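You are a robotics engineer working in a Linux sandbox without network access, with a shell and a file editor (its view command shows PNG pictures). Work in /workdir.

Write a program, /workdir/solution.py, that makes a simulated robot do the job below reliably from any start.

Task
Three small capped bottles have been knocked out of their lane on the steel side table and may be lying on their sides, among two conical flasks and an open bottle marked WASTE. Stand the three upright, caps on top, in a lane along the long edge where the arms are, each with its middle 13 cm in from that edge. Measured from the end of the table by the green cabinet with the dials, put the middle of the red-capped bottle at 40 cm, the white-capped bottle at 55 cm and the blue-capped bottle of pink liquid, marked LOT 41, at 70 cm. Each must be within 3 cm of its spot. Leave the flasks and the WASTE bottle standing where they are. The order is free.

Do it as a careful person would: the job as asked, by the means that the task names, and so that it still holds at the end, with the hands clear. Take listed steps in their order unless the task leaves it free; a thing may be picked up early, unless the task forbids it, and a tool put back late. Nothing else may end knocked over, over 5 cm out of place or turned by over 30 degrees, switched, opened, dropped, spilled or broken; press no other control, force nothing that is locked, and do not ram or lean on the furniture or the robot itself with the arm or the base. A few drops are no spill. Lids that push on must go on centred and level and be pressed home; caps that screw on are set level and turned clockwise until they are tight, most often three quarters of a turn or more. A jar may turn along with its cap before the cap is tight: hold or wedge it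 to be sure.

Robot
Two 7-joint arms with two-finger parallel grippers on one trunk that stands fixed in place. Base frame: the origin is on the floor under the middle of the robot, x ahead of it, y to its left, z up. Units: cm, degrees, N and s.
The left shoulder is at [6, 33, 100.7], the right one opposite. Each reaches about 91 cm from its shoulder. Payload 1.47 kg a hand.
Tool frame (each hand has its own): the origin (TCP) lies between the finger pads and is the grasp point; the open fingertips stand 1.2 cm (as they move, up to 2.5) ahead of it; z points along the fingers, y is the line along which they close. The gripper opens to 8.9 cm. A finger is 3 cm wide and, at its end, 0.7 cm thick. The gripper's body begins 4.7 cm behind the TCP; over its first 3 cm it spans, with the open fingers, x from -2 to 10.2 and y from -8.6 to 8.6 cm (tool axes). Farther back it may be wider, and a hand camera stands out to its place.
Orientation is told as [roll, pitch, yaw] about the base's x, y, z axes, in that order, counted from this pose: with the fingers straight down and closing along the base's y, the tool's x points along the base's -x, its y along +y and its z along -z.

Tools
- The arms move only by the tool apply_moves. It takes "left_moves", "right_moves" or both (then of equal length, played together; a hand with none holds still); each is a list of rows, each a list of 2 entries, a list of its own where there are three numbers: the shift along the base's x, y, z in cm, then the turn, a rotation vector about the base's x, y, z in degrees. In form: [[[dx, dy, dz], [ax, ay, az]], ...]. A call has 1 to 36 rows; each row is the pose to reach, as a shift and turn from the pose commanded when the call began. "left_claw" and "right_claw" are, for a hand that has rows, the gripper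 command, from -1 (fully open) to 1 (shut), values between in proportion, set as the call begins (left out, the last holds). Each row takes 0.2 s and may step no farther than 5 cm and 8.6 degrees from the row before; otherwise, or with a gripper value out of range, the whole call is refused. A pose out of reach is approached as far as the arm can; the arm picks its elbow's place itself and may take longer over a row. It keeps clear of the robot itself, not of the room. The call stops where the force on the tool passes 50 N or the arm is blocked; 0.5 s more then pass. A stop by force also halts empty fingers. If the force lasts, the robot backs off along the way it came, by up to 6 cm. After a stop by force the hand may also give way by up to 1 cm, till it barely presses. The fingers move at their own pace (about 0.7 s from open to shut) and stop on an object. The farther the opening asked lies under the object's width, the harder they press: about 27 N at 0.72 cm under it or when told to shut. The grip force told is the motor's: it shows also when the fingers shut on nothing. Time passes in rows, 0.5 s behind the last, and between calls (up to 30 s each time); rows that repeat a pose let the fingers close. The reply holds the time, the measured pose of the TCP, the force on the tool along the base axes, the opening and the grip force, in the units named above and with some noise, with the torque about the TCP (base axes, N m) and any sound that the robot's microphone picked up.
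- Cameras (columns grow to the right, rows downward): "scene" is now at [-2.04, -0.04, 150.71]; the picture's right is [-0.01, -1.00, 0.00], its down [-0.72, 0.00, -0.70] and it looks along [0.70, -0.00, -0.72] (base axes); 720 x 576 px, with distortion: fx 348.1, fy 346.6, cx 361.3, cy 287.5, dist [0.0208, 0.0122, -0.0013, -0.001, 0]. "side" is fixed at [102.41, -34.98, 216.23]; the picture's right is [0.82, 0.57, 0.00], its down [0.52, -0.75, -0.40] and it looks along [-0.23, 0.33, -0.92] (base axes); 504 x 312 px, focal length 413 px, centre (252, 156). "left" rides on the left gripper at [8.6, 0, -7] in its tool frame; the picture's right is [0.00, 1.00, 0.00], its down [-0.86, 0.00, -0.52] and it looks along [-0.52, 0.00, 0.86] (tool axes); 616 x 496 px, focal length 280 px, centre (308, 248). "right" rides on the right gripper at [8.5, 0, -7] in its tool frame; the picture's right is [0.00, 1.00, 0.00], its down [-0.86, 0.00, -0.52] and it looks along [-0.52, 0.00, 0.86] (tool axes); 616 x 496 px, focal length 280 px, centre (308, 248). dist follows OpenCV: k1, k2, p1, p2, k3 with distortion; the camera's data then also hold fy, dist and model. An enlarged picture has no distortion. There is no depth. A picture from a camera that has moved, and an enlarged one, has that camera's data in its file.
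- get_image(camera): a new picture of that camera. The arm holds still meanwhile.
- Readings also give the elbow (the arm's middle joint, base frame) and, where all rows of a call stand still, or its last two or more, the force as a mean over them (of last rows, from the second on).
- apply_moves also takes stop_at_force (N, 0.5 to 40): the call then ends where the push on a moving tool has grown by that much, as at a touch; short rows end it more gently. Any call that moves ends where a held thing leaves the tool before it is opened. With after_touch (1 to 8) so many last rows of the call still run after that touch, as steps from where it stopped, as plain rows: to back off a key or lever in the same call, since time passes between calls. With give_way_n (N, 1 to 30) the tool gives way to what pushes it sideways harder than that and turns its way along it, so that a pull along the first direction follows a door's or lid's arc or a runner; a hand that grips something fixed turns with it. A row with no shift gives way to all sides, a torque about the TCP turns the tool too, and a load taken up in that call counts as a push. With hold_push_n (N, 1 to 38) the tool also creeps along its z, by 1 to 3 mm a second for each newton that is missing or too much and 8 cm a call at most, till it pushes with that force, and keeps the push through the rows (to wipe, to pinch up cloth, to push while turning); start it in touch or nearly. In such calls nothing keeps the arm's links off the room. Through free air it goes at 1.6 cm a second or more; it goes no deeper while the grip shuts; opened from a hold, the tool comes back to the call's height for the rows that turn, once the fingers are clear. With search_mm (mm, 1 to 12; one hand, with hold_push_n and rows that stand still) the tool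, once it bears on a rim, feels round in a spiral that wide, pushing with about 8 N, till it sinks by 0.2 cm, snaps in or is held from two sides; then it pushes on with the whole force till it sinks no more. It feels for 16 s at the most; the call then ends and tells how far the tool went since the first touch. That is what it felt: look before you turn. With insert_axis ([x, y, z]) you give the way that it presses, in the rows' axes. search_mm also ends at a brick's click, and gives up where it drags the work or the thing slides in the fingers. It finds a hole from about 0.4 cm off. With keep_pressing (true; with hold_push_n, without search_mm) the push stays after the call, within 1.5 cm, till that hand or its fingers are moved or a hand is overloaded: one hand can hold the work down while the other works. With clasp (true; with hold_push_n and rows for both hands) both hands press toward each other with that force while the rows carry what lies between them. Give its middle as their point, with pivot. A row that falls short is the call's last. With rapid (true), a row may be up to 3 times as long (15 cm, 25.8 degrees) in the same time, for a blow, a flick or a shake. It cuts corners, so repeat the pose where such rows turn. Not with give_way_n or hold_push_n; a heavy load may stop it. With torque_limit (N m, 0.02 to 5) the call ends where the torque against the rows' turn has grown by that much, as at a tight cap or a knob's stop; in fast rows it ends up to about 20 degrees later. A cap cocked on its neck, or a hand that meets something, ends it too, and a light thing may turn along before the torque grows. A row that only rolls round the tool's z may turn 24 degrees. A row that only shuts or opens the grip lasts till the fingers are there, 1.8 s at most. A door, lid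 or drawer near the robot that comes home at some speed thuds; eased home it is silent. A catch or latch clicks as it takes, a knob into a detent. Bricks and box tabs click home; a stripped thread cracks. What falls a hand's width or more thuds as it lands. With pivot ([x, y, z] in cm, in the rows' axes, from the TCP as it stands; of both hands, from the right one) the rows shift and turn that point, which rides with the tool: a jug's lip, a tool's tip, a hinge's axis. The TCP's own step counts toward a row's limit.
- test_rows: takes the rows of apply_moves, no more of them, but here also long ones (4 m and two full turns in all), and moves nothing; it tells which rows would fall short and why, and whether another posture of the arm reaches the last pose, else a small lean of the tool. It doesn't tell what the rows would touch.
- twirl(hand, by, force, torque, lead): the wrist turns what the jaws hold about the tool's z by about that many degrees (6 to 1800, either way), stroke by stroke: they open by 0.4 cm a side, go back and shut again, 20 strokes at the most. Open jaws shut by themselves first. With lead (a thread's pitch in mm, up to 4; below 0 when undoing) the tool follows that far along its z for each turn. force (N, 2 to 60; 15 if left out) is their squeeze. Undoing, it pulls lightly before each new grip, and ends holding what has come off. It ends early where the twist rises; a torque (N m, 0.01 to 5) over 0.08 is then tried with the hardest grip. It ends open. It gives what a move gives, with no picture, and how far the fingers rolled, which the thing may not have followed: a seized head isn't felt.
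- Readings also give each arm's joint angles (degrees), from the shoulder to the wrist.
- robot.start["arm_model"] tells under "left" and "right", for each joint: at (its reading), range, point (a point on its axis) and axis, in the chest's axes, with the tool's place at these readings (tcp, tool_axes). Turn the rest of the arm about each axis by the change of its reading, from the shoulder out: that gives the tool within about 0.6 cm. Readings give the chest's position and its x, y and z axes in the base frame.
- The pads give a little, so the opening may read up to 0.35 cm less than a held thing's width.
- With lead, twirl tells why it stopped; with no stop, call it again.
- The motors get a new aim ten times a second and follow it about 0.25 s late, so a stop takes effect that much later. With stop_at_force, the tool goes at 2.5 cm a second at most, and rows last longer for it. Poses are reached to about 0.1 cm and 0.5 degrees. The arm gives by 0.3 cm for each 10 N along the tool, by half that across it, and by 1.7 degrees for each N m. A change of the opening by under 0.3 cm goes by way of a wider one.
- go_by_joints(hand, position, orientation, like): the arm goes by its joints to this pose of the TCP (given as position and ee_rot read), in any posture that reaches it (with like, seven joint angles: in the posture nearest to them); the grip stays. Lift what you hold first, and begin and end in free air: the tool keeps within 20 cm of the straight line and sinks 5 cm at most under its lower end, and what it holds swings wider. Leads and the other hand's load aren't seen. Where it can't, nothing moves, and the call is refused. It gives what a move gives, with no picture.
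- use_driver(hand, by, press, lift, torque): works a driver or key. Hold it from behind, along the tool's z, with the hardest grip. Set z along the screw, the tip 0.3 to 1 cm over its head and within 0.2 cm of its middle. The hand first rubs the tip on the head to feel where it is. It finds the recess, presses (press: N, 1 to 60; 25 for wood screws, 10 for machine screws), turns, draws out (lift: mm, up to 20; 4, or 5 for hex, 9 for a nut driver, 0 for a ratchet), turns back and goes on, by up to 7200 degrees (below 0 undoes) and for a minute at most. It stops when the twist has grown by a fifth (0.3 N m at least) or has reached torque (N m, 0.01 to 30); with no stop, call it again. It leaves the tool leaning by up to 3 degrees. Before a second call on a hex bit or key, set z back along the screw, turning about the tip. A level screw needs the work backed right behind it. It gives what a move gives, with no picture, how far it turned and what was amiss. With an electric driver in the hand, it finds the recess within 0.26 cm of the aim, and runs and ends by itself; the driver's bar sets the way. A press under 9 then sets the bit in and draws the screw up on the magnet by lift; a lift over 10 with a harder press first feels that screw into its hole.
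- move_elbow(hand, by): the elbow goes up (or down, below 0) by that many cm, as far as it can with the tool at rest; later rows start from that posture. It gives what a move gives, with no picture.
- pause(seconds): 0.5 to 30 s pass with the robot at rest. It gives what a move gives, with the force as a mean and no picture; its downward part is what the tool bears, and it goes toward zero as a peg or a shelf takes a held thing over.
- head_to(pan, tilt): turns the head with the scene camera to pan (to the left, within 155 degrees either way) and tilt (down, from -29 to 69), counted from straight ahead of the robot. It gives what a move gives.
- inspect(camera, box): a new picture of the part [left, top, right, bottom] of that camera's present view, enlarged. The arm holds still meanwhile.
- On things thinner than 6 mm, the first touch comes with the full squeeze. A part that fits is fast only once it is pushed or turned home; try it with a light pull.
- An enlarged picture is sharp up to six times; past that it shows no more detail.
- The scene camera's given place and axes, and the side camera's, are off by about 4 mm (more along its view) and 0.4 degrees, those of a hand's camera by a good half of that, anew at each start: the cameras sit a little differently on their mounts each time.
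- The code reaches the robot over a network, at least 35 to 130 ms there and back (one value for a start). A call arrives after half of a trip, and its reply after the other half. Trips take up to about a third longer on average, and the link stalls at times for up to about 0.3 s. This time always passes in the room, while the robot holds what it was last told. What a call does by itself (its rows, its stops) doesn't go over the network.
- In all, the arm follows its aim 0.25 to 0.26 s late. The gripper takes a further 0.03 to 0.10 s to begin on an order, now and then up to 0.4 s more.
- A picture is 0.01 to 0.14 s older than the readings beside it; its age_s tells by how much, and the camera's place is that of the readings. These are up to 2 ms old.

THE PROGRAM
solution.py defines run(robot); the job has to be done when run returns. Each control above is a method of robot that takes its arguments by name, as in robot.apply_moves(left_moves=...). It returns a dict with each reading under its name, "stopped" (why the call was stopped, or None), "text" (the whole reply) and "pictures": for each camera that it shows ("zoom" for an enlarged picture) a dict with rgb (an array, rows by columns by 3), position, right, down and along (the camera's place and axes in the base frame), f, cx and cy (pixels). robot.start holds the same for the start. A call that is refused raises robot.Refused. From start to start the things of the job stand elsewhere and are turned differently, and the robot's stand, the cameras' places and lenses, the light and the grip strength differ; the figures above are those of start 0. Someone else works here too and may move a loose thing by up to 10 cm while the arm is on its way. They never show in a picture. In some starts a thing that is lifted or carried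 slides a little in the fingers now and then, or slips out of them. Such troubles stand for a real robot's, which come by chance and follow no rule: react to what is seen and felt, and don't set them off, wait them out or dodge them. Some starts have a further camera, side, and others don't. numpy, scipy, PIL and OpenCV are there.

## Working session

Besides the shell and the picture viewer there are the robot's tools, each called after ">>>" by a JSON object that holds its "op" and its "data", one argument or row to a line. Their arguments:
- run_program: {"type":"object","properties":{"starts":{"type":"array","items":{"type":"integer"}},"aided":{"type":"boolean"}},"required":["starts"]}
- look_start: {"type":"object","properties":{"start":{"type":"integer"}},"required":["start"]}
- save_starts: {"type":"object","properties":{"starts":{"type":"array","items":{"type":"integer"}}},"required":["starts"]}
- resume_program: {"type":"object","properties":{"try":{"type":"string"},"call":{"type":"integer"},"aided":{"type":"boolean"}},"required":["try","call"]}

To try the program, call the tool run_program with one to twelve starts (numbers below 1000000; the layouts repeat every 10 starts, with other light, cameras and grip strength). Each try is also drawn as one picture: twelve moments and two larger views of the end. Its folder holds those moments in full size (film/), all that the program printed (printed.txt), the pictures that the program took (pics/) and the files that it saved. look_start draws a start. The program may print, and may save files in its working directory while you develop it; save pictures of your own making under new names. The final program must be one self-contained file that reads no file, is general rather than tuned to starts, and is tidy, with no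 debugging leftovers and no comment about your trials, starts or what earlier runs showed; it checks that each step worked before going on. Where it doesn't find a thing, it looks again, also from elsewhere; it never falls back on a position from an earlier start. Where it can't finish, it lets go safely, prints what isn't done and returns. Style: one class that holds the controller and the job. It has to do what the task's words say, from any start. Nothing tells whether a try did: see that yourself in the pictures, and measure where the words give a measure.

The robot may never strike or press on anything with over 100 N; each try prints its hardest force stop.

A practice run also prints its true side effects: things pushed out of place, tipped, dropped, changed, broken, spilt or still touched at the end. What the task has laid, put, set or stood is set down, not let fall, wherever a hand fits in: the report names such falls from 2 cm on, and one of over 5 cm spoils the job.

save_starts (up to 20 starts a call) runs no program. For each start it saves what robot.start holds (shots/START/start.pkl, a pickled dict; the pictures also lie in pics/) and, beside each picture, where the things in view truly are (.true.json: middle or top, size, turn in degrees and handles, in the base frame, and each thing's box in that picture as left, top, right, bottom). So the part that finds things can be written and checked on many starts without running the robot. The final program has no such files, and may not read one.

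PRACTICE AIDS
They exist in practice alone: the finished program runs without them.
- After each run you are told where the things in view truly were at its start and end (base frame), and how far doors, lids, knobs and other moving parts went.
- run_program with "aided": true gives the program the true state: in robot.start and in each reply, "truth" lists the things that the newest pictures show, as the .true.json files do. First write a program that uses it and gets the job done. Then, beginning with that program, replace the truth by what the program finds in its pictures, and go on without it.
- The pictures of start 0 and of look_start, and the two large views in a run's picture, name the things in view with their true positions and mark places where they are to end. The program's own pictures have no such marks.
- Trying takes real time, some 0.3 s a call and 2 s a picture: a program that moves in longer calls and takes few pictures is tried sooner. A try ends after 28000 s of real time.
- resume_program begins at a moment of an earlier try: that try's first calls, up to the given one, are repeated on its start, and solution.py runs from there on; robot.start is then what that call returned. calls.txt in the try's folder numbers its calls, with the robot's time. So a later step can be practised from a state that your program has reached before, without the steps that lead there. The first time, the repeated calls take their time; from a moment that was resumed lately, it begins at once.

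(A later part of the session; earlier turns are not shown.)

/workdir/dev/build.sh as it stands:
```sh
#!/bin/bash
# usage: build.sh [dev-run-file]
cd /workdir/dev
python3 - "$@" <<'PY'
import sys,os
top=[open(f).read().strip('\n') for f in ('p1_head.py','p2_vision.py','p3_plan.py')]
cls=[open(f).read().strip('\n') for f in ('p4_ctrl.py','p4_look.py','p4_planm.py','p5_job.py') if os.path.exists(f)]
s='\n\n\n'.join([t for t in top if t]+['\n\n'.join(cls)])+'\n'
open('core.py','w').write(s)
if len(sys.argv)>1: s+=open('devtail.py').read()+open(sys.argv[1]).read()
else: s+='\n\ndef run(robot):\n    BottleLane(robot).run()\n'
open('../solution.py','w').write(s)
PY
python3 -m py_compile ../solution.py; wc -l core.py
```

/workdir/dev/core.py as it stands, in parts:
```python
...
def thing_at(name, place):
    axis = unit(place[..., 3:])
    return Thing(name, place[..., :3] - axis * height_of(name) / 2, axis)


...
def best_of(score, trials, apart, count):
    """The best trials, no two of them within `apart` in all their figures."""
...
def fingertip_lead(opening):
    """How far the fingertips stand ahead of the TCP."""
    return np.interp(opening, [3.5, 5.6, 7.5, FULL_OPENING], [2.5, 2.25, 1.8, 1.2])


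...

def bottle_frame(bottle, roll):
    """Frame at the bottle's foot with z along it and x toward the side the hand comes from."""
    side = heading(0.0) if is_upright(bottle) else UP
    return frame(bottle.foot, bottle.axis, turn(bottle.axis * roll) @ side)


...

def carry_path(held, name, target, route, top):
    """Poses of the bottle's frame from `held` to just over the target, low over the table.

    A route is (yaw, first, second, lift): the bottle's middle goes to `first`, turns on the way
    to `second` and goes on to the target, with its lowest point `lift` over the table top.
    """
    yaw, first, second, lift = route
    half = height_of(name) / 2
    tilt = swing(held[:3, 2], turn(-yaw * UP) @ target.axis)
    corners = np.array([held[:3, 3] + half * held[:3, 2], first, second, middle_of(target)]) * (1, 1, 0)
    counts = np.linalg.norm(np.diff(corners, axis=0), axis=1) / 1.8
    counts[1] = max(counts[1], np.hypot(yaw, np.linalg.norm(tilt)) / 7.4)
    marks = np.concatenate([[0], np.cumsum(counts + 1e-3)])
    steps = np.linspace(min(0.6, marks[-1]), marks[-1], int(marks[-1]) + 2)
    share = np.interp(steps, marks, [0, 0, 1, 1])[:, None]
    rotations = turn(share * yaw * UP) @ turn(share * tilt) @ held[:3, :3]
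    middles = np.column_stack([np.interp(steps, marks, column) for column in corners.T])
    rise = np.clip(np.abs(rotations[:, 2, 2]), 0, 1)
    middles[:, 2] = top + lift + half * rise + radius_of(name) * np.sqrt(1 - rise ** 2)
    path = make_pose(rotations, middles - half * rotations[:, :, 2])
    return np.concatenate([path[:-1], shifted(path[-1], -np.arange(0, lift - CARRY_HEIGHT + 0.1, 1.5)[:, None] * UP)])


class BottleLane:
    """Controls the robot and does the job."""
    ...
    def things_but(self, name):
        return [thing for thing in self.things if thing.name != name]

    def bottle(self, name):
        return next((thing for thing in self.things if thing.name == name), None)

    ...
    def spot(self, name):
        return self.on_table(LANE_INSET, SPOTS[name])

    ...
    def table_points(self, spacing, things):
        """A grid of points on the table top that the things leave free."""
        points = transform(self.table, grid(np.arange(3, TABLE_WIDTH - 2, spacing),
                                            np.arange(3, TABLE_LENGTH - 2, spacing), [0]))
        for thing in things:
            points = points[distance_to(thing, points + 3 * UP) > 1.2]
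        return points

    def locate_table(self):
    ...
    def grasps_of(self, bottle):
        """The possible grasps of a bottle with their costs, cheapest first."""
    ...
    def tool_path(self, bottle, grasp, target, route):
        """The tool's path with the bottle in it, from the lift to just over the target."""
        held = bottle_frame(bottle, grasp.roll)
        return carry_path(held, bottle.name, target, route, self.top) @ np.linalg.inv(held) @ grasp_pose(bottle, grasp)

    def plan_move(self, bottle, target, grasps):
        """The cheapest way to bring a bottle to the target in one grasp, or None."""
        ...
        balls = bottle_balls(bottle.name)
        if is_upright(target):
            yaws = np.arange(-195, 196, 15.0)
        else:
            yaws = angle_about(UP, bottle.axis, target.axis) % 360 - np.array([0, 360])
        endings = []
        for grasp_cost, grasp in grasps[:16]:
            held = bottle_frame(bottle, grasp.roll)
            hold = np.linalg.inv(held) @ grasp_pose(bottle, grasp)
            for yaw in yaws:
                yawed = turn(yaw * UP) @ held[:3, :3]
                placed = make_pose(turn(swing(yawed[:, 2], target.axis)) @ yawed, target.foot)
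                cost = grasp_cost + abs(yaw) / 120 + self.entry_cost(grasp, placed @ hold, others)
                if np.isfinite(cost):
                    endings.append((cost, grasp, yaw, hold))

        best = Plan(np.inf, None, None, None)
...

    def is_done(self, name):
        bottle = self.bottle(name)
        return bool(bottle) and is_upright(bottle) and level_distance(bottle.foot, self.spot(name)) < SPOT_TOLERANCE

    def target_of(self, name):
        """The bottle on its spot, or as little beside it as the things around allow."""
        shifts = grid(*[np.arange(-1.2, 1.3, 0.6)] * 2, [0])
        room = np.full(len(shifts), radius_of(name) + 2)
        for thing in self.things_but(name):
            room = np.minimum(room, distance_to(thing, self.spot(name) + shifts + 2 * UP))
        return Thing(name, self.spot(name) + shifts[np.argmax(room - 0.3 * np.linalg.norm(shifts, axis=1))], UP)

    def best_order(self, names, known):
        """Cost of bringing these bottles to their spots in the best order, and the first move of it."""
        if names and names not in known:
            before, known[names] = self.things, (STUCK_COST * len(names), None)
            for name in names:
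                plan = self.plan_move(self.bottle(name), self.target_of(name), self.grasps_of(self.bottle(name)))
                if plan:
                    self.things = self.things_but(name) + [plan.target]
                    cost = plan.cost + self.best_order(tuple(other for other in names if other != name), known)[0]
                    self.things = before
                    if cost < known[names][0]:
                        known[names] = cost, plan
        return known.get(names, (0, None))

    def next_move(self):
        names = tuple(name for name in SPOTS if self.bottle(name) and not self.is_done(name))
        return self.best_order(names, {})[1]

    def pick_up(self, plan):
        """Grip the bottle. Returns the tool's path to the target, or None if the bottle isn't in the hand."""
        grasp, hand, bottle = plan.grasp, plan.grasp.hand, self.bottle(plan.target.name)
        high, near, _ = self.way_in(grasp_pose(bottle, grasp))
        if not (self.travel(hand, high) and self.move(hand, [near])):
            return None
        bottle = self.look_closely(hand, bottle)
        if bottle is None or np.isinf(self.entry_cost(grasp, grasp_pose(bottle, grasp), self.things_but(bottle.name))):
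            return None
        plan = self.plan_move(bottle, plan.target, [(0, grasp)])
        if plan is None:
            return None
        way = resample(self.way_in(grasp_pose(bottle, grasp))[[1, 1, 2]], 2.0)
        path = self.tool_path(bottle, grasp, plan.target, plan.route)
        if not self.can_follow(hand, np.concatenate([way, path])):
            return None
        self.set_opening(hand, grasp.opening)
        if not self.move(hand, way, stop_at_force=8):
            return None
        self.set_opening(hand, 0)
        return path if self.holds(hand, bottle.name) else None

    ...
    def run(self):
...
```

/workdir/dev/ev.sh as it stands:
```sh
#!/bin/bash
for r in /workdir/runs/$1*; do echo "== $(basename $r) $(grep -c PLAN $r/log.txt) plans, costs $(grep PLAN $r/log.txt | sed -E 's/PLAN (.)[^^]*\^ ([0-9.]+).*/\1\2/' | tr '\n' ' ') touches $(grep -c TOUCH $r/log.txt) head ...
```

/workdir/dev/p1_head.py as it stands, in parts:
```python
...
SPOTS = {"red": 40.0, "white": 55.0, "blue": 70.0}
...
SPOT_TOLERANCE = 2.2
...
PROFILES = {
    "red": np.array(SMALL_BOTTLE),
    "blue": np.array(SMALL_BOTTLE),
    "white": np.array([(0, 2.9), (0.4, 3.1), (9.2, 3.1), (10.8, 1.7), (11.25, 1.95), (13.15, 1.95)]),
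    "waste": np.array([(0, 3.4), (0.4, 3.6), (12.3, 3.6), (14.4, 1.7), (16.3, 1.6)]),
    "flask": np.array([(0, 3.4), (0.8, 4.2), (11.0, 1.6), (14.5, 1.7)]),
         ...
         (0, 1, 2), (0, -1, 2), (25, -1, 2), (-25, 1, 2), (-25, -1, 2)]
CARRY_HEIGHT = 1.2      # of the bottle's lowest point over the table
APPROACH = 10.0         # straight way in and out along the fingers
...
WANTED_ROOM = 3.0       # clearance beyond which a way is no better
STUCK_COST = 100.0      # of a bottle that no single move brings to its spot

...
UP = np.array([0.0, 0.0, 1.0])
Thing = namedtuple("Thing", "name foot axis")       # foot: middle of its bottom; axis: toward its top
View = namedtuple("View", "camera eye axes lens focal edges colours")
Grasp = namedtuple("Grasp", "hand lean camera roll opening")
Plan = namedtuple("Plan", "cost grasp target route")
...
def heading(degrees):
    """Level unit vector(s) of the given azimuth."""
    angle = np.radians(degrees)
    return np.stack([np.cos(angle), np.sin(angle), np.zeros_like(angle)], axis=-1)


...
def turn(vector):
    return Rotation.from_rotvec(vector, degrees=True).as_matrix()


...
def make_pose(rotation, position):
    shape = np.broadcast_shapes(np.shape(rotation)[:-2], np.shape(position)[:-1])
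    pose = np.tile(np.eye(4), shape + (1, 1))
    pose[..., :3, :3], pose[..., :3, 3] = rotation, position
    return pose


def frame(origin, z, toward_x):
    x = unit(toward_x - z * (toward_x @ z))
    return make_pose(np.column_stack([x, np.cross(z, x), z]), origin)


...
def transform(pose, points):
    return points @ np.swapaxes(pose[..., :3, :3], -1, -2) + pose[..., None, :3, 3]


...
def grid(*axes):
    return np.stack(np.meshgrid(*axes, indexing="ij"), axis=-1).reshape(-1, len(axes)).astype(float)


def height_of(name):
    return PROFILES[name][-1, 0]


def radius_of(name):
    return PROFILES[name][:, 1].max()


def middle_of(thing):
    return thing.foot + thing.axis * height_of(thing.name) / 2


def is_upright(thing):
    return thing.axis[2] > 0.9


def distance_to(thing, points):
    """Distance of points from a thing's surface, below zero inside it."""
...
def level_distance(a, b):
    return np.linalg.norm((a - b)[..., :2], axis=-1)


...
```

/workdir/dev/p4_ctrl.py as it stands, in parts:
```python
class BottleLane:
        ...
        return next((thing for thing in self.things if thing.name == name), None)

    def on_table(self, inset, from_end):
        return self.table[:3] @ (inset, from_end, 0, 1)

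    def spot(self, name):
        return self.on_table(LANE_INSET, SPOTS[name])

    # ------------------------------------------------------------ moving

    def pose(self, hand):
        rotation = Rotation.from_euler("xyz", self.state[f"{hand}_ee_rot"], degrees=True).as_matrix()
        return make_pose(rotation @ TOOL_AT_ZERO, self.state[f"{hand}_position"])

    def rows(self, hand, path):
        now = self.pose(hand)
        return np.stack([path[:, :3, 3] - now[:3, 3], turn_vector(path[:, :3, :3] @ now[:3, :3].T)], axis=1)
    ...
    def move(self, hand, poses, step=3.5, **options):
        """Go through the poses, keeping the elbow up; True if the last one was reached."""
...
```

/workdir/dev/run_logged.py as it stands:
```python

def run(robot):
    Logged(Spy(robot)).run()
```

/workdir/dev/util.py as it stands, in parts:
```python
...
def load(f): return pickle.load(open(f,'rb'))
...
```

View /tmp/a.png

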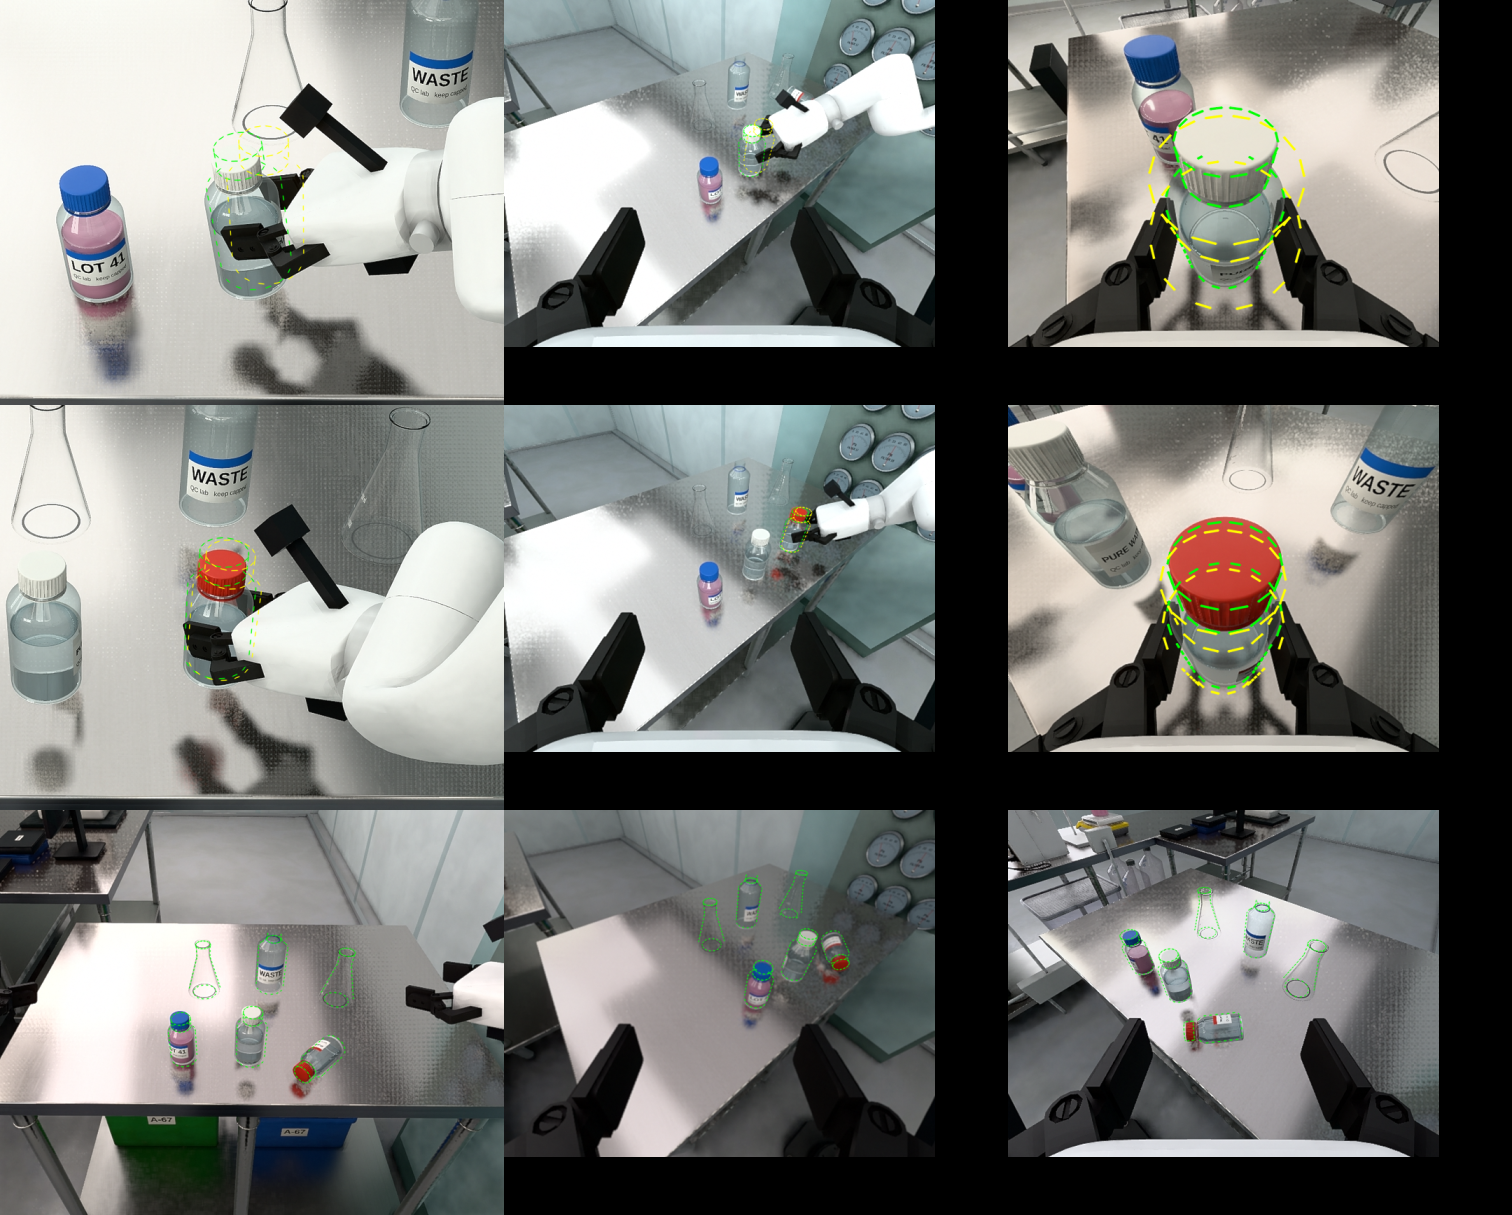

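```bash
cd /workdir/dev && cat t_plan.py && python3 - <<'E'
s=open('p3_plan.py').read()
a=s.index('def bottle_frame'); b=s.index('def carry_path')
s=s[:a]+'''def bottle_frame(bottle, twist):
    """Frame at the foot of a bottle that is turned on the spot by `twist`: z along it, x toward the hand."""
    axis = turn(twist * UP) @ bottle.axis
    foot = middle_of(bottle) - axis * height_of(bottle.name) / 2
    return frame(foot, axis, heading(twist) if is_upright(bottle) else UP)


def hold_on(bottle, grasp):
    """The tool's pose in the bottle's frame: as deep as it can be with the bottle lying on the table."""
    lean, radius, height = np.radians(grasp.lean), radius_of(bottle.name), height_of(bottle.name)
    fingers = -np.array([np.cos(lean), 0, np.sin(lean)])
    tip_drop = 1.4 * abs(np.sin(lean)) + fingertip_lead(2 * radius) * np.cos(lean)
    short_of_axis = max(0, (tip_drop + TIP_CLEARANCE - radius) / np.cos(lean))
    level = height - 5.0 if grasp.lean > 40 else height / 2 - 0.2
    return frame(level * UP - short_of_axis * fingers, fingers, grasp.camera * UP)


def grasp_pose(bottle, grasp):
    return bottle_frame(bottle, grasp.twist) @ hold_on(bottle, grasp)


'''+s[b:]
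open('p3_plan.py','w').write(s)
s=open('p1_head.py').read()
s=s.replace("camera roll opening","camera twist opening").replace("CARRY_HEIGHT =","TIP_CLEARANCE = 0.45    # of the fingertips over the table\nCARRY_HEIGHT =")
open('p1_head.py','w').write(s)
s=open('p4_planm.py').read()
s=s.replace("rolls","twists").replace("roll","twist")
s=s.replace("@ np.linalg.inv(held) @ grasp_pose(bottle, grasp)","@ hold_on(bottle, grasp)").replace("hold = np.linalg.inv(held) @ grasp_pose(bottle, grasp)","hold = hold_on(bottle, grasp)")
open('p4_planm.py','w').write(s)
E
./build.sh run_logged.py
cat > t_plan.py <<'E'
import sys,time; sys.path.insert(0,'/workdir/dev')
from core import *
from util import load
np.set_printoptions(suppress=True,linewidth=200,precision=1)
class R: start=load('/workdir/shots/0/start.pkl')
L={0:((85,0),62.9,-17.6,-1.6,16.5),1:((85,5),70.3,-4.8,11.6,28.6),2:((85,0),63.5,-17.6,-1.5,16.5),3:((85,0),66.9,-17.6,-1.2,16.6),4:((85,0),70.3,-31.8,-13.8,2.1),5:((90,5),75.3,-30.2,-14,3.8),6:((85,-5),70.3,-29.1,-12.2,4.6),7:((90,5),75.3,-26.7,-8.8,7.5),8:((85,0),70.3,-27.1,-9.6,6.9),9:((90,0),75.3,-21.3,-5.3,8.3)}
def layout(k):
    top,x,r,w,b=L[k]; j=BottleLane(R); j.table=make_pose(np.eye(3),(top[0]-38,top[1]-56,85))
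    lie=lambda n,x,y: thing_at(n,np.array([x,y,85+radius_of(n),-1,0,0.]))
    st=lambda n,x,y: Thing(n,np.array([x,y,85.]),UP)
    j.things=[lie('red',x,r),lie('blue',x+3.3,b),st('waste',x+15.6,w+1),lie('white',x-.2,w),st('flask',x+10,r+.6),st('flask',x+13.3,b+(5 if k==9 else .5))]
    return j
def fmt(t): return f"{t.name}{middle_of(t)[:2].round(1).tolist()}" + ('^' if t.axis[2] > .99 else '@%d'%np.degrees(np.arctan2(t.axis[1],t.axis[0])))
def play(j,verbose=False):
    out=[]
    for k in range(8):
        p=j.next_move()
        if p is None: break
        out.append(f"{p.target.name[0]}{p.cost:.1f}"+('' if level_distance(p.target.foot,j.spot(p.target.name))<2.2 and is_upright(p.target) else '*')+('L' if p.route[3]>2 else ''))
        if verbose: print('   ',fmt(p.target),round(p.cost,1),tuple(p.grasp),[np.round(x,1).tolist() for x in p.route])
        j.things=j.things_but(p.target.name)+[p.target]
    return all(map(j.is_done,SPOTS)),out
if __name__=='__main__':
    for k in list(L)[int(sys.argv[1])::2]:
        t0=time.time(); print(k,play(layout(k),True),round(time.time()-t0))
E
(OMP_NUM_THREADS=1 python3 t_plan.py 0 > /tmp/f0.txt &  OMP_NUM_THREADS=1 python3 t_plan.py 1 > /tmp/f1.txt; wait); cat /tmp/f0.txt /tmp/f1.txt
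```

```text
import sys,time,json
src=open('dev/p1_head.py').read()+open('dev/p3_plan.py').read()+"class P:\n"+open('dev/p4_planm.py').read()
exec(src)
def world(s):
    t={x['name']:np.array(x.get('centre',x.get('top'))) for x in json.load(open(f'shots/{s}/pics/000_side.true.json'))['things']+json.load(open(f'shots/{s}/pics/000_scene.true.json'))['things']}
    p=P(); top=t['side table top']; p.table=make_pose(np.eye(3),top-[38,56,0]); p.top=85.; p.failures=[]; p.least_room=0.4
    p.shoulders={h:np.array([6,33*g,100.7]) for h,g in SIDES.items()}
    ax=np.array([-1.,0,0]); p.things=[]
    for n,k,L,o,d in(('red','standard bottle',11.3,'flask',9.8),('white','pure water bottle',12.8,'waste',15.6),('blue','sample bottle',11.3,'flask',9.8)):
        c=t[k]; p.things+=[Thing(n,c-ax*L/2,ax),Thing(o,np.array([c[0]+d,c[1]+.6,85]),UP)]
    p.things_but=lambda n:[x for x in p.things if x.name!=n]
    return p
for s in range(10):
    p=world(s)
    names=['red','white','blue']
    goal={n:Thing(n,p.table[:3,3]+[13,SPOTS[n],0],UP) for n in names}
    get=lambda n:[x for x in p.things if x.name==n][0]
    if get('white').foot[1]<goal['white'].foot[1]: names=names[::-1]
    for n in names:
        t0=time.time(); b=get(n); g=p.grasps_of(b); pl=p.plan_move(b,goal[n],g)
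        path=p.tool_path(b,pl.grasp,pl.target,pl.route); J=arm_posture(p.shoulders[pl.grasp.hand],path)[0]
        print(s,n,round(g[0][0],1),round(pl.cost,1),tuple(pl.grasp),middle_of(b)[:2].round(),pl.route[0],pl.route[1][:2].round(),pl.route[2][:2].round(),pl.route[3],len(path),'J2min',J[:,1].min().round(),'J6min',J[:,5].min().round(),'J7',J[:,6].min().round(),round(time.time()-t0,1))
        p.things=p.things_but(n)+[goal[n]]
878 core.py
    red[60.0, -16.0]^ 4.0 ('right', 25, 1, -5, 8.9) [-120.0, [60.0, -11.6, 0.0], [60.0, -11.6, 0.0], 1.2]
    white[60.0, -1.0]^ 1.1 ('left', 25, 1, 0, 8.9) [105.0, [62.7, -1.6, 0.0], [60.0, -1.0, 0.0], 1.2]
    blue[60.0, 14.0]^ 1.9 ('left', 25, 1, 5, 8.9) [75.0, [66.2, 16.5, 0.0], [60.0, 14.0, 0.0], 1.2]
0 (True, ['r4.0', 'w1.1', 'b1.9']) 15
    blue[60.0, 14.0]^ 1.9 ('left', 25, 1, 5, 8.9) [75.0, [66.8, 16.5, 0.0], [60.0, 14.0, 0.0], 1.2]
    white[60.0, -1.0]^ 1.2 ('right', 25, 1, 0, 8.9) [-120.0, [63.3, -1.5, 0.0], [60.0, -1.0, 0.0], 1.2]
    red[60.0, -16.0]^ 3.4 ('right', 25, 1, -5, 8.9) [-120.0, [60.0, -16.0, 0.0], [60.0, -16.0, 0.0], 1.2]
2 (True, ['b1.9', 'w1.2', 'r3.4']) 15
    blue[60.0, 14.0]^ 2.1 ('left', 25, 1, 0, 8.9) [90.0, [67.6, 2.1, 0.0], [60.0, 14.0, 0.0], 1.2]
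    white[60.0, -1.0]^ 2.6 ('right', 25, 1, 0, 8.9) [-75.0, [64.1, -13.8, 0.0], [60.0, -1.0, 0.0], 1.2]
    red[60.0, -16.0]^ 8.3 ('right', 25, 1, -10, 8.9) [-75.0, [70.3, -31.8, 0.0], [60.0, -16.0, 0.0], 1.2]
4 (True, ['b2.1', 'w2.6', 'r8.3']) 11
    blue[60.0, 9.0]^ 1.8 ('left', 25, 1, 0, 8.9) [75.0, [60.0, 9.0, 0.0], [60.0, 9.0, 0.0], 1.2]
    white[60.0, -6.0]^ 2.1 ('right', 25, 1, 0, 8.9) [-75.0, [67.1, -12.2, 0.0], [60.0, -6.0, 0.0], 1.2]
    red[60.0, -21.0]^ 6.2 ('right', 25, 1, -10, 8.9) [-75.0, [70.3, -29.1, 0.0], [60.0, -21.0, 0.0], 1.2]
6 (True, ['b1.8', 'w2.1', 'r6.2']) 16
    blue[60.0, 14.0]^ 1.9 ('left', 25, 1, 0, 8.9) [75.0, [67.6, 6.9, 0.0], [60.0, 14.0, 0.0], 1.2]
    white[60.0, -1.0]^ 2.0 ('right', 25, 1, 0, 8.9) [-75.0, [64.1, -9.6, 0.0], [60.0, -1.0, 0.0], 1.2]
    red[60.0, -16.0]^ 5.4 ('right', 25, 1, -10, 8.9) [-75.0, [70.3, -27.1, 0.0], [60.0, -16.0, 0.0], 1.2]
8 (True, ['b1.9', 'w2.0', 'r5.4']) 15
    red[60.0, -11.0]^ 1.5 ('right', 25, 1, 0, 8.9) [-75.0, [64.3, -4.8, 0.0], [60.0, -11.0, 0.0], 1.2]
    white[60.0, 4.0]^ 1.8 ('left', 25, 1, 0, 8.9) [75.0, [64.1, 11.6, 0.0], [60.0, 4.0, 0.0], 1.2]
    blue[60.0, 19.0]^ 6.3 ('left', 25, 1, 10, 8.9) [75.0, [73.6, 28.6, 0.0], [60.0, 19.0, 0.0], 1.2]
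1 (True, ['r1.5', 'w1.8', 'b6.3']) 16
    blue[60.0, 14.0]^ 2.0 ('left', 25, 1, 5, 8.9) [75.0, [70.2, 16.6, 0.0], [60.0, 14.0, 0.0], 1.2]
    white[60.0, -1.0]^ 1.3 ('right', 25, 1, 0, 8.9) [-105.0, [63.7, -1.2, 0.0], [60.0, -1.0, 0.0], 1.2]
    red[60.0, -16.0]^ 2.0 ('right', 25, 1, -5, 8.9) [-75.0, [66.9, -17.6, 0.0], [60.0, -16.0, 0.0], 1.2]
3 (True, ['b2.0', 'w1.3', 'r2.0']) 14
    blue[65.0, 19.0]^ 4.2 ('left', 35, 1, 0, 8.9) [120.0, [72.6, 3.8, 0.0], [65.0, 19.0, 0.0], 1.2]
    white[65.0, 4.0]^ 3.7 ('right', 25, 1, -5, 8.9) [-90.0, [65.0, -8.0, 0.0], [65.0, -8.0, 0.0], 1.2]
    red[65.0, -11.0]^ 8.4 ('right', 25, 1, -10, 8.9) [-90.0, [65.0, -11.0, 0.0], [65.0, -11.0, 0.0], 1.2]
5 (True, ['b4.2', 'w3.7', 'r8.4']) 12
    blue[65.0, 19.0]^ 4.0 ('left', 35, 1, 0, 8.9) [120.0, [72.6, 7.5, 0.0], [65.0, 19.0, 0.0], 1.2]
    white[65.0, 4.0]^ 3.0 ('right', 25, 1, 0, 8.9) [-105.0, [65.0, -8.8, 0.0], [65.0, -8.8, 0.0], 1.2]
    red[65.0, -11.0]^ 6.3 ('right', 25, 1, -10, 8.9) [-75.0, [65.0, -20.7, 0.0], [65.0, -11.0, 0.0], 1.2]
7 (True, ['b4.0', 'w3.0', 'r6.3']) 16
    blue[65.0, 14.0]^ 4.1 ('left', 25, 1, 0, 8.9) [90.0, [65.0, 14.0, 0.0], [65.0, 14.0, 0.0], 1.2]
    white[65.0, -1.0]^ 2.6 ('right', 25, 1, 0, 8.9) [-120.0, [65.0, -5.3, 0.0], [65.0, -1.0, 0.0], 1.2]
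    red[65.0, -16.0]^ 4.0 ('right', 25, 1, -5, 8.9) [-90.0, [65.0, -16.0, 0.0], [65.0, -16.0, 0.0], 1.2]
9 (True, ['b4.1', 'w2.6', 'r4.0']) 16
```

>>> {"op": "run_program", "data": {
  "starts": [404,201,606,505],
  "aided": true
}}

```text
start 404: the program ran to its end; ended at 128 s after 78 calls; force stops 0; side effects: none; picture: runs/013_start404/film.png
truly, at the start (base frame, cm): pure water bottle middle [70.3, -13.8, 88.1], turned 91.0 degrees; side table top top [85.0, 0.0, 85.0], turned 180.0 degrees; sample bottle middle [73.8, 2.1, 87.7], turned 88.0 degrees; standard bottle middle [70.5, -31.8, 87.8], turned 90.0 degrees
truly, at the end (base frame, cm): pure water bottle middle [60.0, -1.1, 91.4], turned 86.0 degrees; side table top top [85.0, 0.0, 85.0], turned 180.0 degrees; sample bottle middle [60.1, 13.7, 90.6], turned -106.0 degrees; standard bottle middle [60.1, -16.2, 90.6], turned 67.0 degrees; bottle cap middle [60.1, -16.2, 95.7], turned 67.0 degrees; bottle cap middle [60.1, 13.7, 95.7], turned -106.0 degrees; bottle cap middle [60.0, -1.1, 97.2], turned 86.0 degrees; conical flask middle [80.4, -31.2, 92.2], turned 179.0 degrees

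start 201: the program ran to its end; ended at 125 s after 78 calls; force stops 0; side effects: none; picture: runs/013_start201/film.png
truly, at the start (base frame, cm): pure water bottle middle [70.3, 11.6, 88.1], turned 91.0 degrees; side table top top [85.0, 5.0, 85.0], turned 180.0 degrees; sample bottle middle [73.8, 28.6, 87.8], turned 90.0 degrees; standard bottle middle [70.5, -4.8, 87.8], turned 90.0 degrees
truly, at the end (base frame, cm): pure water bottle middle [59.8, 3.6, 91.4], turned -138.0 degrees; side table top top [85.0, 5.0, 85.0], turned 180.0 degrees; sample bottle middle [59.7, 18.3, 90.6], turned -123.0 degrees; standard bottle middle [59.7, -10.6, 90.6], turned 90.0 degrees; bottle cap middle [59.7, 18.3, 95.7], turned -123.0 degrees; bottle cap middle [59.7, -10.6, 95.7], turned 90.0 degrees; bottle cap middle [59.8, 3.6, 97.2], turned -138.0 degrees

start 606: the program ran to its end; ended at 136 s after 80 calls; force stops 0; side effects: none; picture: runs/013_start606/film.png
truly, at the start (base frame, cm): pure water bottle middle [70.3, -12.2, 88.1], turned 91.0 degrees; side table top top [85.0, -5.0, 85.0], turned 180.0 degrees; sample bottle middle [73.7, 4.5, 87.8], turned 90.0 degrees; standard bottle middle [70.5, -29.1, 87.8], turned 91.0 degrees
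truly, at the end (base frame, cm): pure water bottle middle [59.9, -5.7, 91.4], turned 91.0 degrees; side table top top [85.0, -5.0, 85.0], turned 180.0 degrees; sample bottle middle [59.9, 8.7, 90.6], turned -117.0 degrees; standard bottle middle [60.2, -20.8, 90.6], turned -45.0 degrees; bottle cap middle [60.2, -20.8, 95.7], turned -45.0 degrees; bottle cap middle [59.9, 8.7, 95.7], turned -117.0 degrees; bottle cap middle [59.9, -5.7, 97.2], turned 91.0 degrees; conical flask middle [80.5, -29.1, 92.2], turned 178.0 degrees

start 505: the program ran to its end; ended at 129 s after 81 calls; force stops 0; side effects: none; picture: runs/013_start505/film.png
truly, at the start (base frame, cm): pure water bottle middle [75.3, -14.0, 88.1], turned 91.0 degrees; side table top top [90.0, 5.0, 85.0], turned -180.0 degrees; sample bottle middle [78.8, 3.8, 87.7], turned 88.0 degrees; standard bottle middle [75.5, -30.2, 87.8], turned 90.0 degrees
truly, at the end (base frame, cm): pure water bottle middle [64.7, 4.4, 91.4], turned 42.0 degrees; side table top top [90.0, 5.0, 85.0], turned -180.0 degrees; sample bottle middle [64.9, 18.6, 90.6], turned -74.0 degrees; standard bottle middle [64.7, -10.8, 90.6], turned 66.0 degrees; bottle cap middle [64.9, 18.6, 95.7], turned -74.0 degrees; bottle cap middle [64.7, -10.8, 95.7], turned 66.0 degrees; bottle cap middle [64.7, 4.4, 97.2], turned 42.0 degrees
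```

```bash
cd /workdir && dev/ev.sh 013; for r in runs/013*; do echo $r; grep -v "SEEN\|saved\|test_rows" $r/log.txt | awk '/PLAN/{printf "\n%s %s %s %s %s %s %s: ",$2,$5,$6,$7,$8,$9,$11} /apply/{if($8<8) printf "%s ",$8} /hold|slid/{printf "%s ",$0}'; echo; done
```

```text
== 013_start201 3 plans, costs r1.5 w2.0 b5.5  touches 3 heads 1 elbows 0
== 013_start404 3 plans, costs b2.0 w2.8 r8.9  touches 3 heads 1 elbows 0
EVENT moved waste[85.8, -14.2, 93.0]^ waste[87.8, -14.7, 93.0]^
== 013_start505 3 plans, costs b4.1 w3.9 r9.8  touches 3 heads 1 elbows 0
EVENT slid [ 1.01 -1.6  -1.03] 9.0
EVENT slid [ 0.58  1.43 -0.74] 1.4
== 013_start606 3 plans, costs b1.8 w2.2 r9.2  touches 3 heads 1 elbows 0
EVENT slid [ 2.51 -1.11 -1.01] 22.0
runs/013_start201

red[59.9, 1.5 ('right', 25, 1, 0, [-75.0,: 5.39 5.39 5.39  hold [ 0.12 -0.05 -0.42] 1.4 5.39 5.39 
white[59.9, 2.0 ('left', 25, 1, 0, [75.0,: 6.1 6.1 6.1  hold [ 0.16 -0.07 -0.16] 0.1 6.1 6.1 
blue[59.9, 5.5 ('left', 25, 1, 10, [75.0,: 5.57 5.57 5.57  hold [ 0.03 -0.05 -0.32] 0.1 5.57 5.57 
runs/013_start404

blue[60.1, 2.0 ('left', 25, 1, 0, [90.0,: 5.39 5.39 5.39  hold [ 0.18  0.38 -0.31] 1.3 5.39 5.35 
white[60.1, 2.8 ('right', 25, 1, 0, [-75.0,: 6.11 6.11 6.11  hold [ 0.21 -0.47 -0.19] 1.0 6.11 6.11 
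red[60.1, 8.9 ('right', 25, 1, -10, [-90.0,: 5.39 5.39 5.39  hold [0.2  0.12 0.16] 0.4 5.39 5.39 
runs/013_start505

blue[64.9, 4.1 ('left', 35, 1, 0, [120.0,: 5.39 5.43 5.43 5.43 EVENT slid [ 1.01 -1.6  -1.03] 9.0 5.43 5.43 
white[64.9, 3.9 ('right', 25, 1, -5, [-120.0,: 6.01 6.01 6.01 5.97  hold [ 0.22 -0.14 -0.23] 1.4 5.97 5.97 
red[64.9, 9.8 ('right', 25, 1, -10, [-90.0,: 5.41 5.41 5.41 5.41 EVENT slid [ 0.58  1.43 -0.74] 1.4 5.41 5.41 
runs/013_start606

blue[60.0, 1.8 ('left', 25, 1, 0, [75.0,: 5.39 5.39 5.39 5.39  hold [ 0.06  0.12 -0.14] 0.6 5.39 5.39 
white[60.0, 2.2 ('right', 25, 1, 0, [-75.0,: 5.93 5.93 5.93  hold [0.04 0.04 0.04] 2.3 5.93 5.93 
red[60.0, 9.2 ('right', 25, 1, 10, [150.0,: 5.56 5.08 5.04 5.04 EVENT slid [ 2.51 -1.11 -1.01] 22.0 5.01 5.01 
```

```bash
cd /workdir/dev && cat > t_mc.py <<'E'
import sys,pickle; sys.path.insert(0,'/workdir/dev')
from t_plan import *
def gap(a,b):
    pr=PROFILES[a.name]; lv=np.linspace(0,pr[-1,0],16); F=frame(a.foot,a.axis,np.array([.3,.5,.8]))
    P=(heading(np.arange(0,360,20.))[None]*np.interp(lv,*pr.T)[:,None,None]+lv[:,None,None]*UP).reshape(-1,3)
    return distance_to(b,transform(F,P)).min()
def scene(seed):
    rng=np.random.default_rng(seed); k=rng.integers(10); j=layout(k); kind=('moved','turned','other','drop')[seed%4]
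    order=['red','white','blue'] if k in(0,1) else ['blue','white','red']; n=rng.integers(3)
    for nm in order[:n]: j.things=j.things_but(nm)+[Thing(nm,j.spot(nm),UP)]
    while True:
        t=j.bottle(order[n]) if kind!='other' else [x for x in j.things if x.name!=order[n]][rng.integers(5)]
        m=middle_of(t)+heading(rng.uniform(0,360))*rng.uniform(3,10); ax=t.axis
        if kind=='turned': ax=turn(UP*rng.uniform(-60,60))@ax
        if kind=='drop': m=j.spot(t.name)+UP*radius_of(t.name)+heading(rng.uniform(0,360))*rng.uniform(0,10); ax=heading(rng.uniform(0,360))
        new=thing_at(t.name,np.r_[m,ax]); rest=[x for x in j.things if x is not t]
        if min(gap(new,o) for o in rest)>0: break
    j.things=rest+[new]; return j,f'{seed} {kind} L{k} n{n} {fmt(new)} gap {min(gap(new,o) for o in rest):.1f}'
if __name__=='__main__':
  for seed in eval(sys.argv[1]):
    j,d=scene(seed); t0=time.time(); print(d,*play(j,len(sys.argv)>2),round(time.time()-t0),flush=True)
E
(OMP_NUM_THREADS=1 python3 t_mc.py "range(0,60)" > /tmp/f0.txt &  OMP_NUM_THREADS=1 python3 t_mc.py "range(60,120)" > /tmp/f1.txt; wait); cat /tmp/f0.txt /tmp/f1.txt > /tmp/mc.txt; grep -c True /tmp/mc.txt; grep "False\|L'\|[rwb][2-9][0-9]\." /tmp/mc.txt
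```

```text
103
7 drop L9 n1 white[65.5, 2.0]@-45 gap 2.9 False ['r4.0'] 3
8 moved L7 n0 blue[80.8, -1.3]@180 gap 1.6 True ['w21.9', 'r6.3', 'b66.8L'] 18
11 drop L1 n0 red[61.5, -10.7]@-25 gap 10.7 False ['w1.8', 'b6.3'] 11
13 turned L8 n2 red[75.6, -33.9]@151 gap 2.2 True ['r29.3'] 1
15 drop L9 n2 red[70.5, -14.4]@52 gap 7.6 False [] 1
23 drop L0 n2 blue[64.9, 18.3]@-52 gap 2.8 False [] 1
31 drop L5 n2 red[58.3, -9.8]@14 gap 7.5 False [] 1
35 drop L1 n1 white[60.9, 3.7]@0 gap 8.8 False ['b6.3'] 3
53 turned L7 n0 blue[77.6, 2.3]@-128 gap 2.2 False ['w21.5', 'r6.3'] 6
59 drop L7 n1 white[63.7, 5.3]@57 gap 4.3 False ['r6.3'] 3
63 drop L4 n1 white[58.0, -1.1]@62 gap 5.6 False ['r8.3'] 3
67 drop L7 n1 white[63.3, 9.7]@155 gap 3.3 True ['w20.6', 'r6.3'] 5
71 drop L9 n0 blue[63.6, 12.5]@16 gap 13.8 False ['w2.6', 'r4.0'] 10
87 drop L6 n1 white[55.8, -5.5]@67 gap 5.6 False ['r6.2'] 3
91 drop L7 n0 blue[62.8, 27.1]@-34 gap 22.1 False ['w3.0', 'r6.3'] 8
101 turned L3 n2 red[61.5, -11.0]@-169 gap 4.2 True ['r22.0'] 2
103 drop L5 n0 blue[70.5, 12.4]@37 gap 11.9 False ['w5.4', 'r8.5'] 7
107 drop L1 n1 white[59.5, -0.9]@27 gap 3.3 False ['b6.3'] 1
115 drop L6 n2 red[60.0, -21.0]@42 gap 7.0 False [] 1
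116 moved L2 n0 blue[73.7, 9.7]@180 gap 0.7 False ['r3.4', 'w1.4'] 6
119 drop L4 n2 red[64.7, -10.1]@8 gap 3.8 False [] 0
```

```bash
cd /workdir/dev && python3 - <<'E'
s=open('p5_job.py').read()
a=s.index('    def is_done'); b=s.index('    def pick_up')
s=s[:a]+s[b:]
open('p5_job.py','w').write(s)
s=open('p4_ctrl.py').read()
s=s.replace('''    # ------------------------------------------------------------ moving''','''    def is_done(self, name):
        bottle = self.bottle(name)
        return bool(bottle) and is_upright(bottle) and level_distance(bottle.foot, self.spot(name)) < SPOT_TOLERANCE

    def left_to_do(self):
        return tuple(name for name in SPOTS if self.bottle(name) and not self.is_done(name))

    # ------------------------------------------------------------ moving''')
open('p4_ctrl.py','w').write(s)
s=open('p4_planm.py').read()
s+='''
    def target_of(self, name):
        """The bottle on its spot, or as little beside it as the things around allow."""
        shifts = grid(*[np.arange(-1.2, 1.3, 0.6)] * 2, [0])
        room = np.minimum(room_at(self.spot(name) + shifts, self.things_but(name)), radius_of(name) + 2)
        return Thing(name, self.spot(name) + shifts[np.argmax(room - 0.3 * np.linalg.norm(shifts, axis=1))], UP)

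    def free_places(self, bottle):
        """Places with room around them, off the others' spots, where a bottle can be put for the time being."""
        name = bottle.name
        points = transform(self.table, grid(range(12, 25, 3), range(19, 92, 3), [0]))
        taken = self.things_but(name) + [Thing(other, self.spot(other), UP) for other in SPOTS if other != name]

        def worth(points):
            return np.minimum(room_at(points, taken), 13) - 0.15 * level_distance(points, middle_of(bottle))

        for point in best_of(worth, points, 8, 3):
            yield Thing(name, point, UP)
            if not is_upright(bottle):
                for axis in heading(np.array([130, 230, 180])) @ self.table[:3, :3].T:
                    yield thing_at(name, np.append(point + radius_of(name) * UP, axis))

    def cost_after(self, plan, known):
        """Cost of a move and of all that is left to do after it."""
        before, self.things = self.things, self.things_but(plan.target.name) + [plan.target]
        cost = plan.cost + self.best_order(known)[0]
        self.things = before
        return cost

    def best_order(self, known):
        """Cost of bringing the bottles straight to their spots in the best order, and its first move."""
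        names = self.left_to_do()
        if names not in known:
            known[names] = STUCK_COST * len(names), None
            for bottle in map(self.bottle, names):
                plan = self.plan_move(bottle, self.target_of(bottle.name), self.grasps_of(bottle))
                if plan and (cost := self.cost_after(plan, known)) < known[names][0]:
                    known[names] = cost, plan
        return known[names]

    def next_move(self):
        """The best move to a spot or, where that is hard, one that first turns a bottle or makes room."""
        cost, best = self.best_order({})
        for bottle in filter(None, map(self.bottle, sorted(SPOTS, key=self.is_done))):
            if cost < EASY_COST:
                break
            grasps = self.grasps_of(bottle)
            detours = filter(None, (self.plan_move(bottle, place, grasps) for place in self.free_places(bottle)))
            for plan in sorted(detours, key=lambda plan: plan.cost)[:3]:
                if cost >= EASY_COST and (total := DETOUR_COST + self.cost_after(plan, {})) < cost:
                    cost, best = total, plan
        return best
'''
open('p4_planm.py','w').write(s)
s=open('p1_head.py').read()
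s=s.replace("STUCK_COST = 100.0      # of a bottle that no single move brings to its spot","""STUCK_COST = 150.0      # of a bottle that no single move brings to its spot
DETOUR_COST = 5.0       # of putting a bottle down on the way
EASY_COST = 28.0        # of a job for which no detour is worth looking for""")
s+='''

def room_at(points, things):
    """Distance to the nearest thing from just over each point on the table."""
    return np.min([np.full(len(points), np.inf), *(distance_to(thing, points + 2.5 * UP) for thing in things)], axis=0)
'''
open('p1_head.py','w').write(s)
s=open('p4_look.py').read()
s=s.replace('''        for thing in things:
            points = points[distance_to(thing, points + 3 * UP) > 1.2]
        return points
''','''        return points[room_at(points, things) > 1.2]
''')
open('p4_look.py','w').write(s)
E
./build.sh run_logged.py; OMP_NUM_THREADS=1 python3 - <<'E' 2>&1 | head -30 | cut -c1-150
import sys; sys.path.insert(0,'/workdir/dev')
from t_plan import *
import cProfile,pstats
j=layout(5); cProfile.run('j.next_move()','/tmp/prof'); pstats.Stats('/tmp/prof').sort_stats('cumtime').print_stats('core.py',16)
E
```

```text
912 core.py
Tue Dec 22 17:32:05 2026    /tmp/prof

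         10784883 function calls (10784870 primitive calls) in 11.824 seconds

   Ordered by: cumulative time
   List reduced from 230 to 56 due to restriction <'core.py'>
   List reduced from 56 to 16 due to restriction <16>

   ncalls  tottime  percall  cumtime  percall filename:lineno(function)
        1    0.000    0.000   11.824   11.824 /workdir/dev/core.py:834(next_move)
      9/1    0.001    0.000   11.824   11.824 /workdir/dev/core.py:823(best_order)
       12    0.049    0.004    8.386    0.699 /workdir/dev/core.py:764(plan_move)
     5964    0.043    0.000    8.053    0.001 /workdir/dev/core.py:724(entry_cost)
     7938    0.232    0.000    7.659    0.001 /workdir/dev/core.py:693(way_cost)
      8/3    0.000    0.000    7.644    2.548 /workdir/dev/core.py:816(cost_after)
     7938    1.355    0.000    4.448    0.001 /workdir/dev/core.py:408(arm_posture)
       12    0.017    0.001    3.431    0.286 /workdir/dev/core.py:727(grasps_of)
    13640    1.709    0.000    2.526    0.000 /workdir/dev/core.py:175(distance_to)
     5964    0.285    0.000    1.940    0.000 /workdir/dev/core.py:144(resample)
    17892    0.282    0.000    1.104    0.000 /workdir/dev/core.py:115(turn_vector)
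   157434    0.380    0.000    1.102    0.000 /workdir/dev/core.py:92(unit)
    15876    0.071    0.000    1.034    0.000 /workdir/dev/core.py:106(angle_about)
     1974    0.010    0.000    0.818    0.000 /workdir/dev/core.py:759(tool_path)
   132710    0.230    0.000    0.813    0.000 /workdir/dev/core.py:96(dot)
    46344    0.185    0.000    0.681    0.000 /workdir/dev/core.py:124(make_pose)
```

```bash
cd /workdir/dev && (OMP_NUM_THREADS=1 python3 t_mc.py "7,8,11,13,15,23,31,35,53,59" > /tmp/f0.txt &  OMP_NUM_THREADS=1 python3 t_mc.py "63,67,71,87,91,101,103,107,115,116,119" > /tmp/f1.txt; wait); cat /tmp/f0.txt /tmp/f1.txt
```

```text
7 drop L9 n1 white[65.5, 2.0]@-45 gap 2.9 False ['r4.0'] 58
8 moved L7 n0 blue[80.8, -1.3]@180 gap 1.6 True ['w20.0*', 'b6.7', 'w3.8', 'r6.3'] 102
11 drop L1 n0 red[61.5, -10.7]@-25 gap 10.7 True ['r3.8*', 'r0.8', 'w1.8', 'b6.3'] 42
13 turned L8 n2 red[75.6, -33.9]@151 gap 2.2 True ['r29.3'] 49
15 drop L9 n2 red[70.5, -14.4]@52 gap 7.6 False [] 25
23 drop L0 n2 blue[64.9, 18.3]@-52 gap 2.8 True ['b4.4*', 'b0.5'] 5
31 drop L5 n2 red[58.3, -9.8]@14 gap 7.5 True ['r4.3*', 'r1.0'] 5
35 drop L1 n1 white[60.9, 3.7]@0 gap 8.8 False ['b6.3'] 68
53 turned L7 n0 blue[77.6, 2.3]@-128 gap 2.2 True ['w19.4*', 'b6.2', 'w3.8', 'r6.3'] 75
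59 drop L7 n1 white[63.7, 5.3]@57 gap 4.3 False ['r6.3'] 51
63 drop L4 n1 white[58.0, -1.1]@62 gap 5.6 True ['w4.7*', 'w1.1', 'r8.3'] 20
67 drop L7 n1 white[63.3, 9.7]@155 gap 3.3 True ['w20.6', 'r6.3'] 4
71 drop L9 n0 blue[63.6, 12.5]@16 gap 13.8 True ['b5.8*', 'b1.3', 'w2.6', 'r4.0'] 84
87 drop L6 n1 white[55.8, -5.5]@67 gap 5.6 True ['w3.3*', 'w0.3', 'r6.2'] 22
91 drop L7 n0 blue[62.8, 27.1]@-34 gap 22.1 True ['b3.0*', 'b0.9', 'w3.0', 'r6.3'] 80
101 turned L3 n2 red[61.5, -11.0]@-169 gap 4.2 True ['r22.0'] 2
103 drop L5 n0 blue[70.5, 12.4]@37 gap 11.9 False ['w5.4', 'r8.5'] 125
107 drop L1 n1 white[59.5, -0.9]@27 gap 3.3 False ['b6.3'] 53
115 drop L6 n2 red[60.0, -21.0]@42 gap 7.0 True ['r3.0*', 'r0.5'] 5
116 moved L2 n0 blue[73.7, 9.7]@180 gap 0.7 False ['r3.4', 'w1.4'] 81
119 drop L4 n2 red[64.7, -10.1]@8 gap 3.8 False [] 20
```

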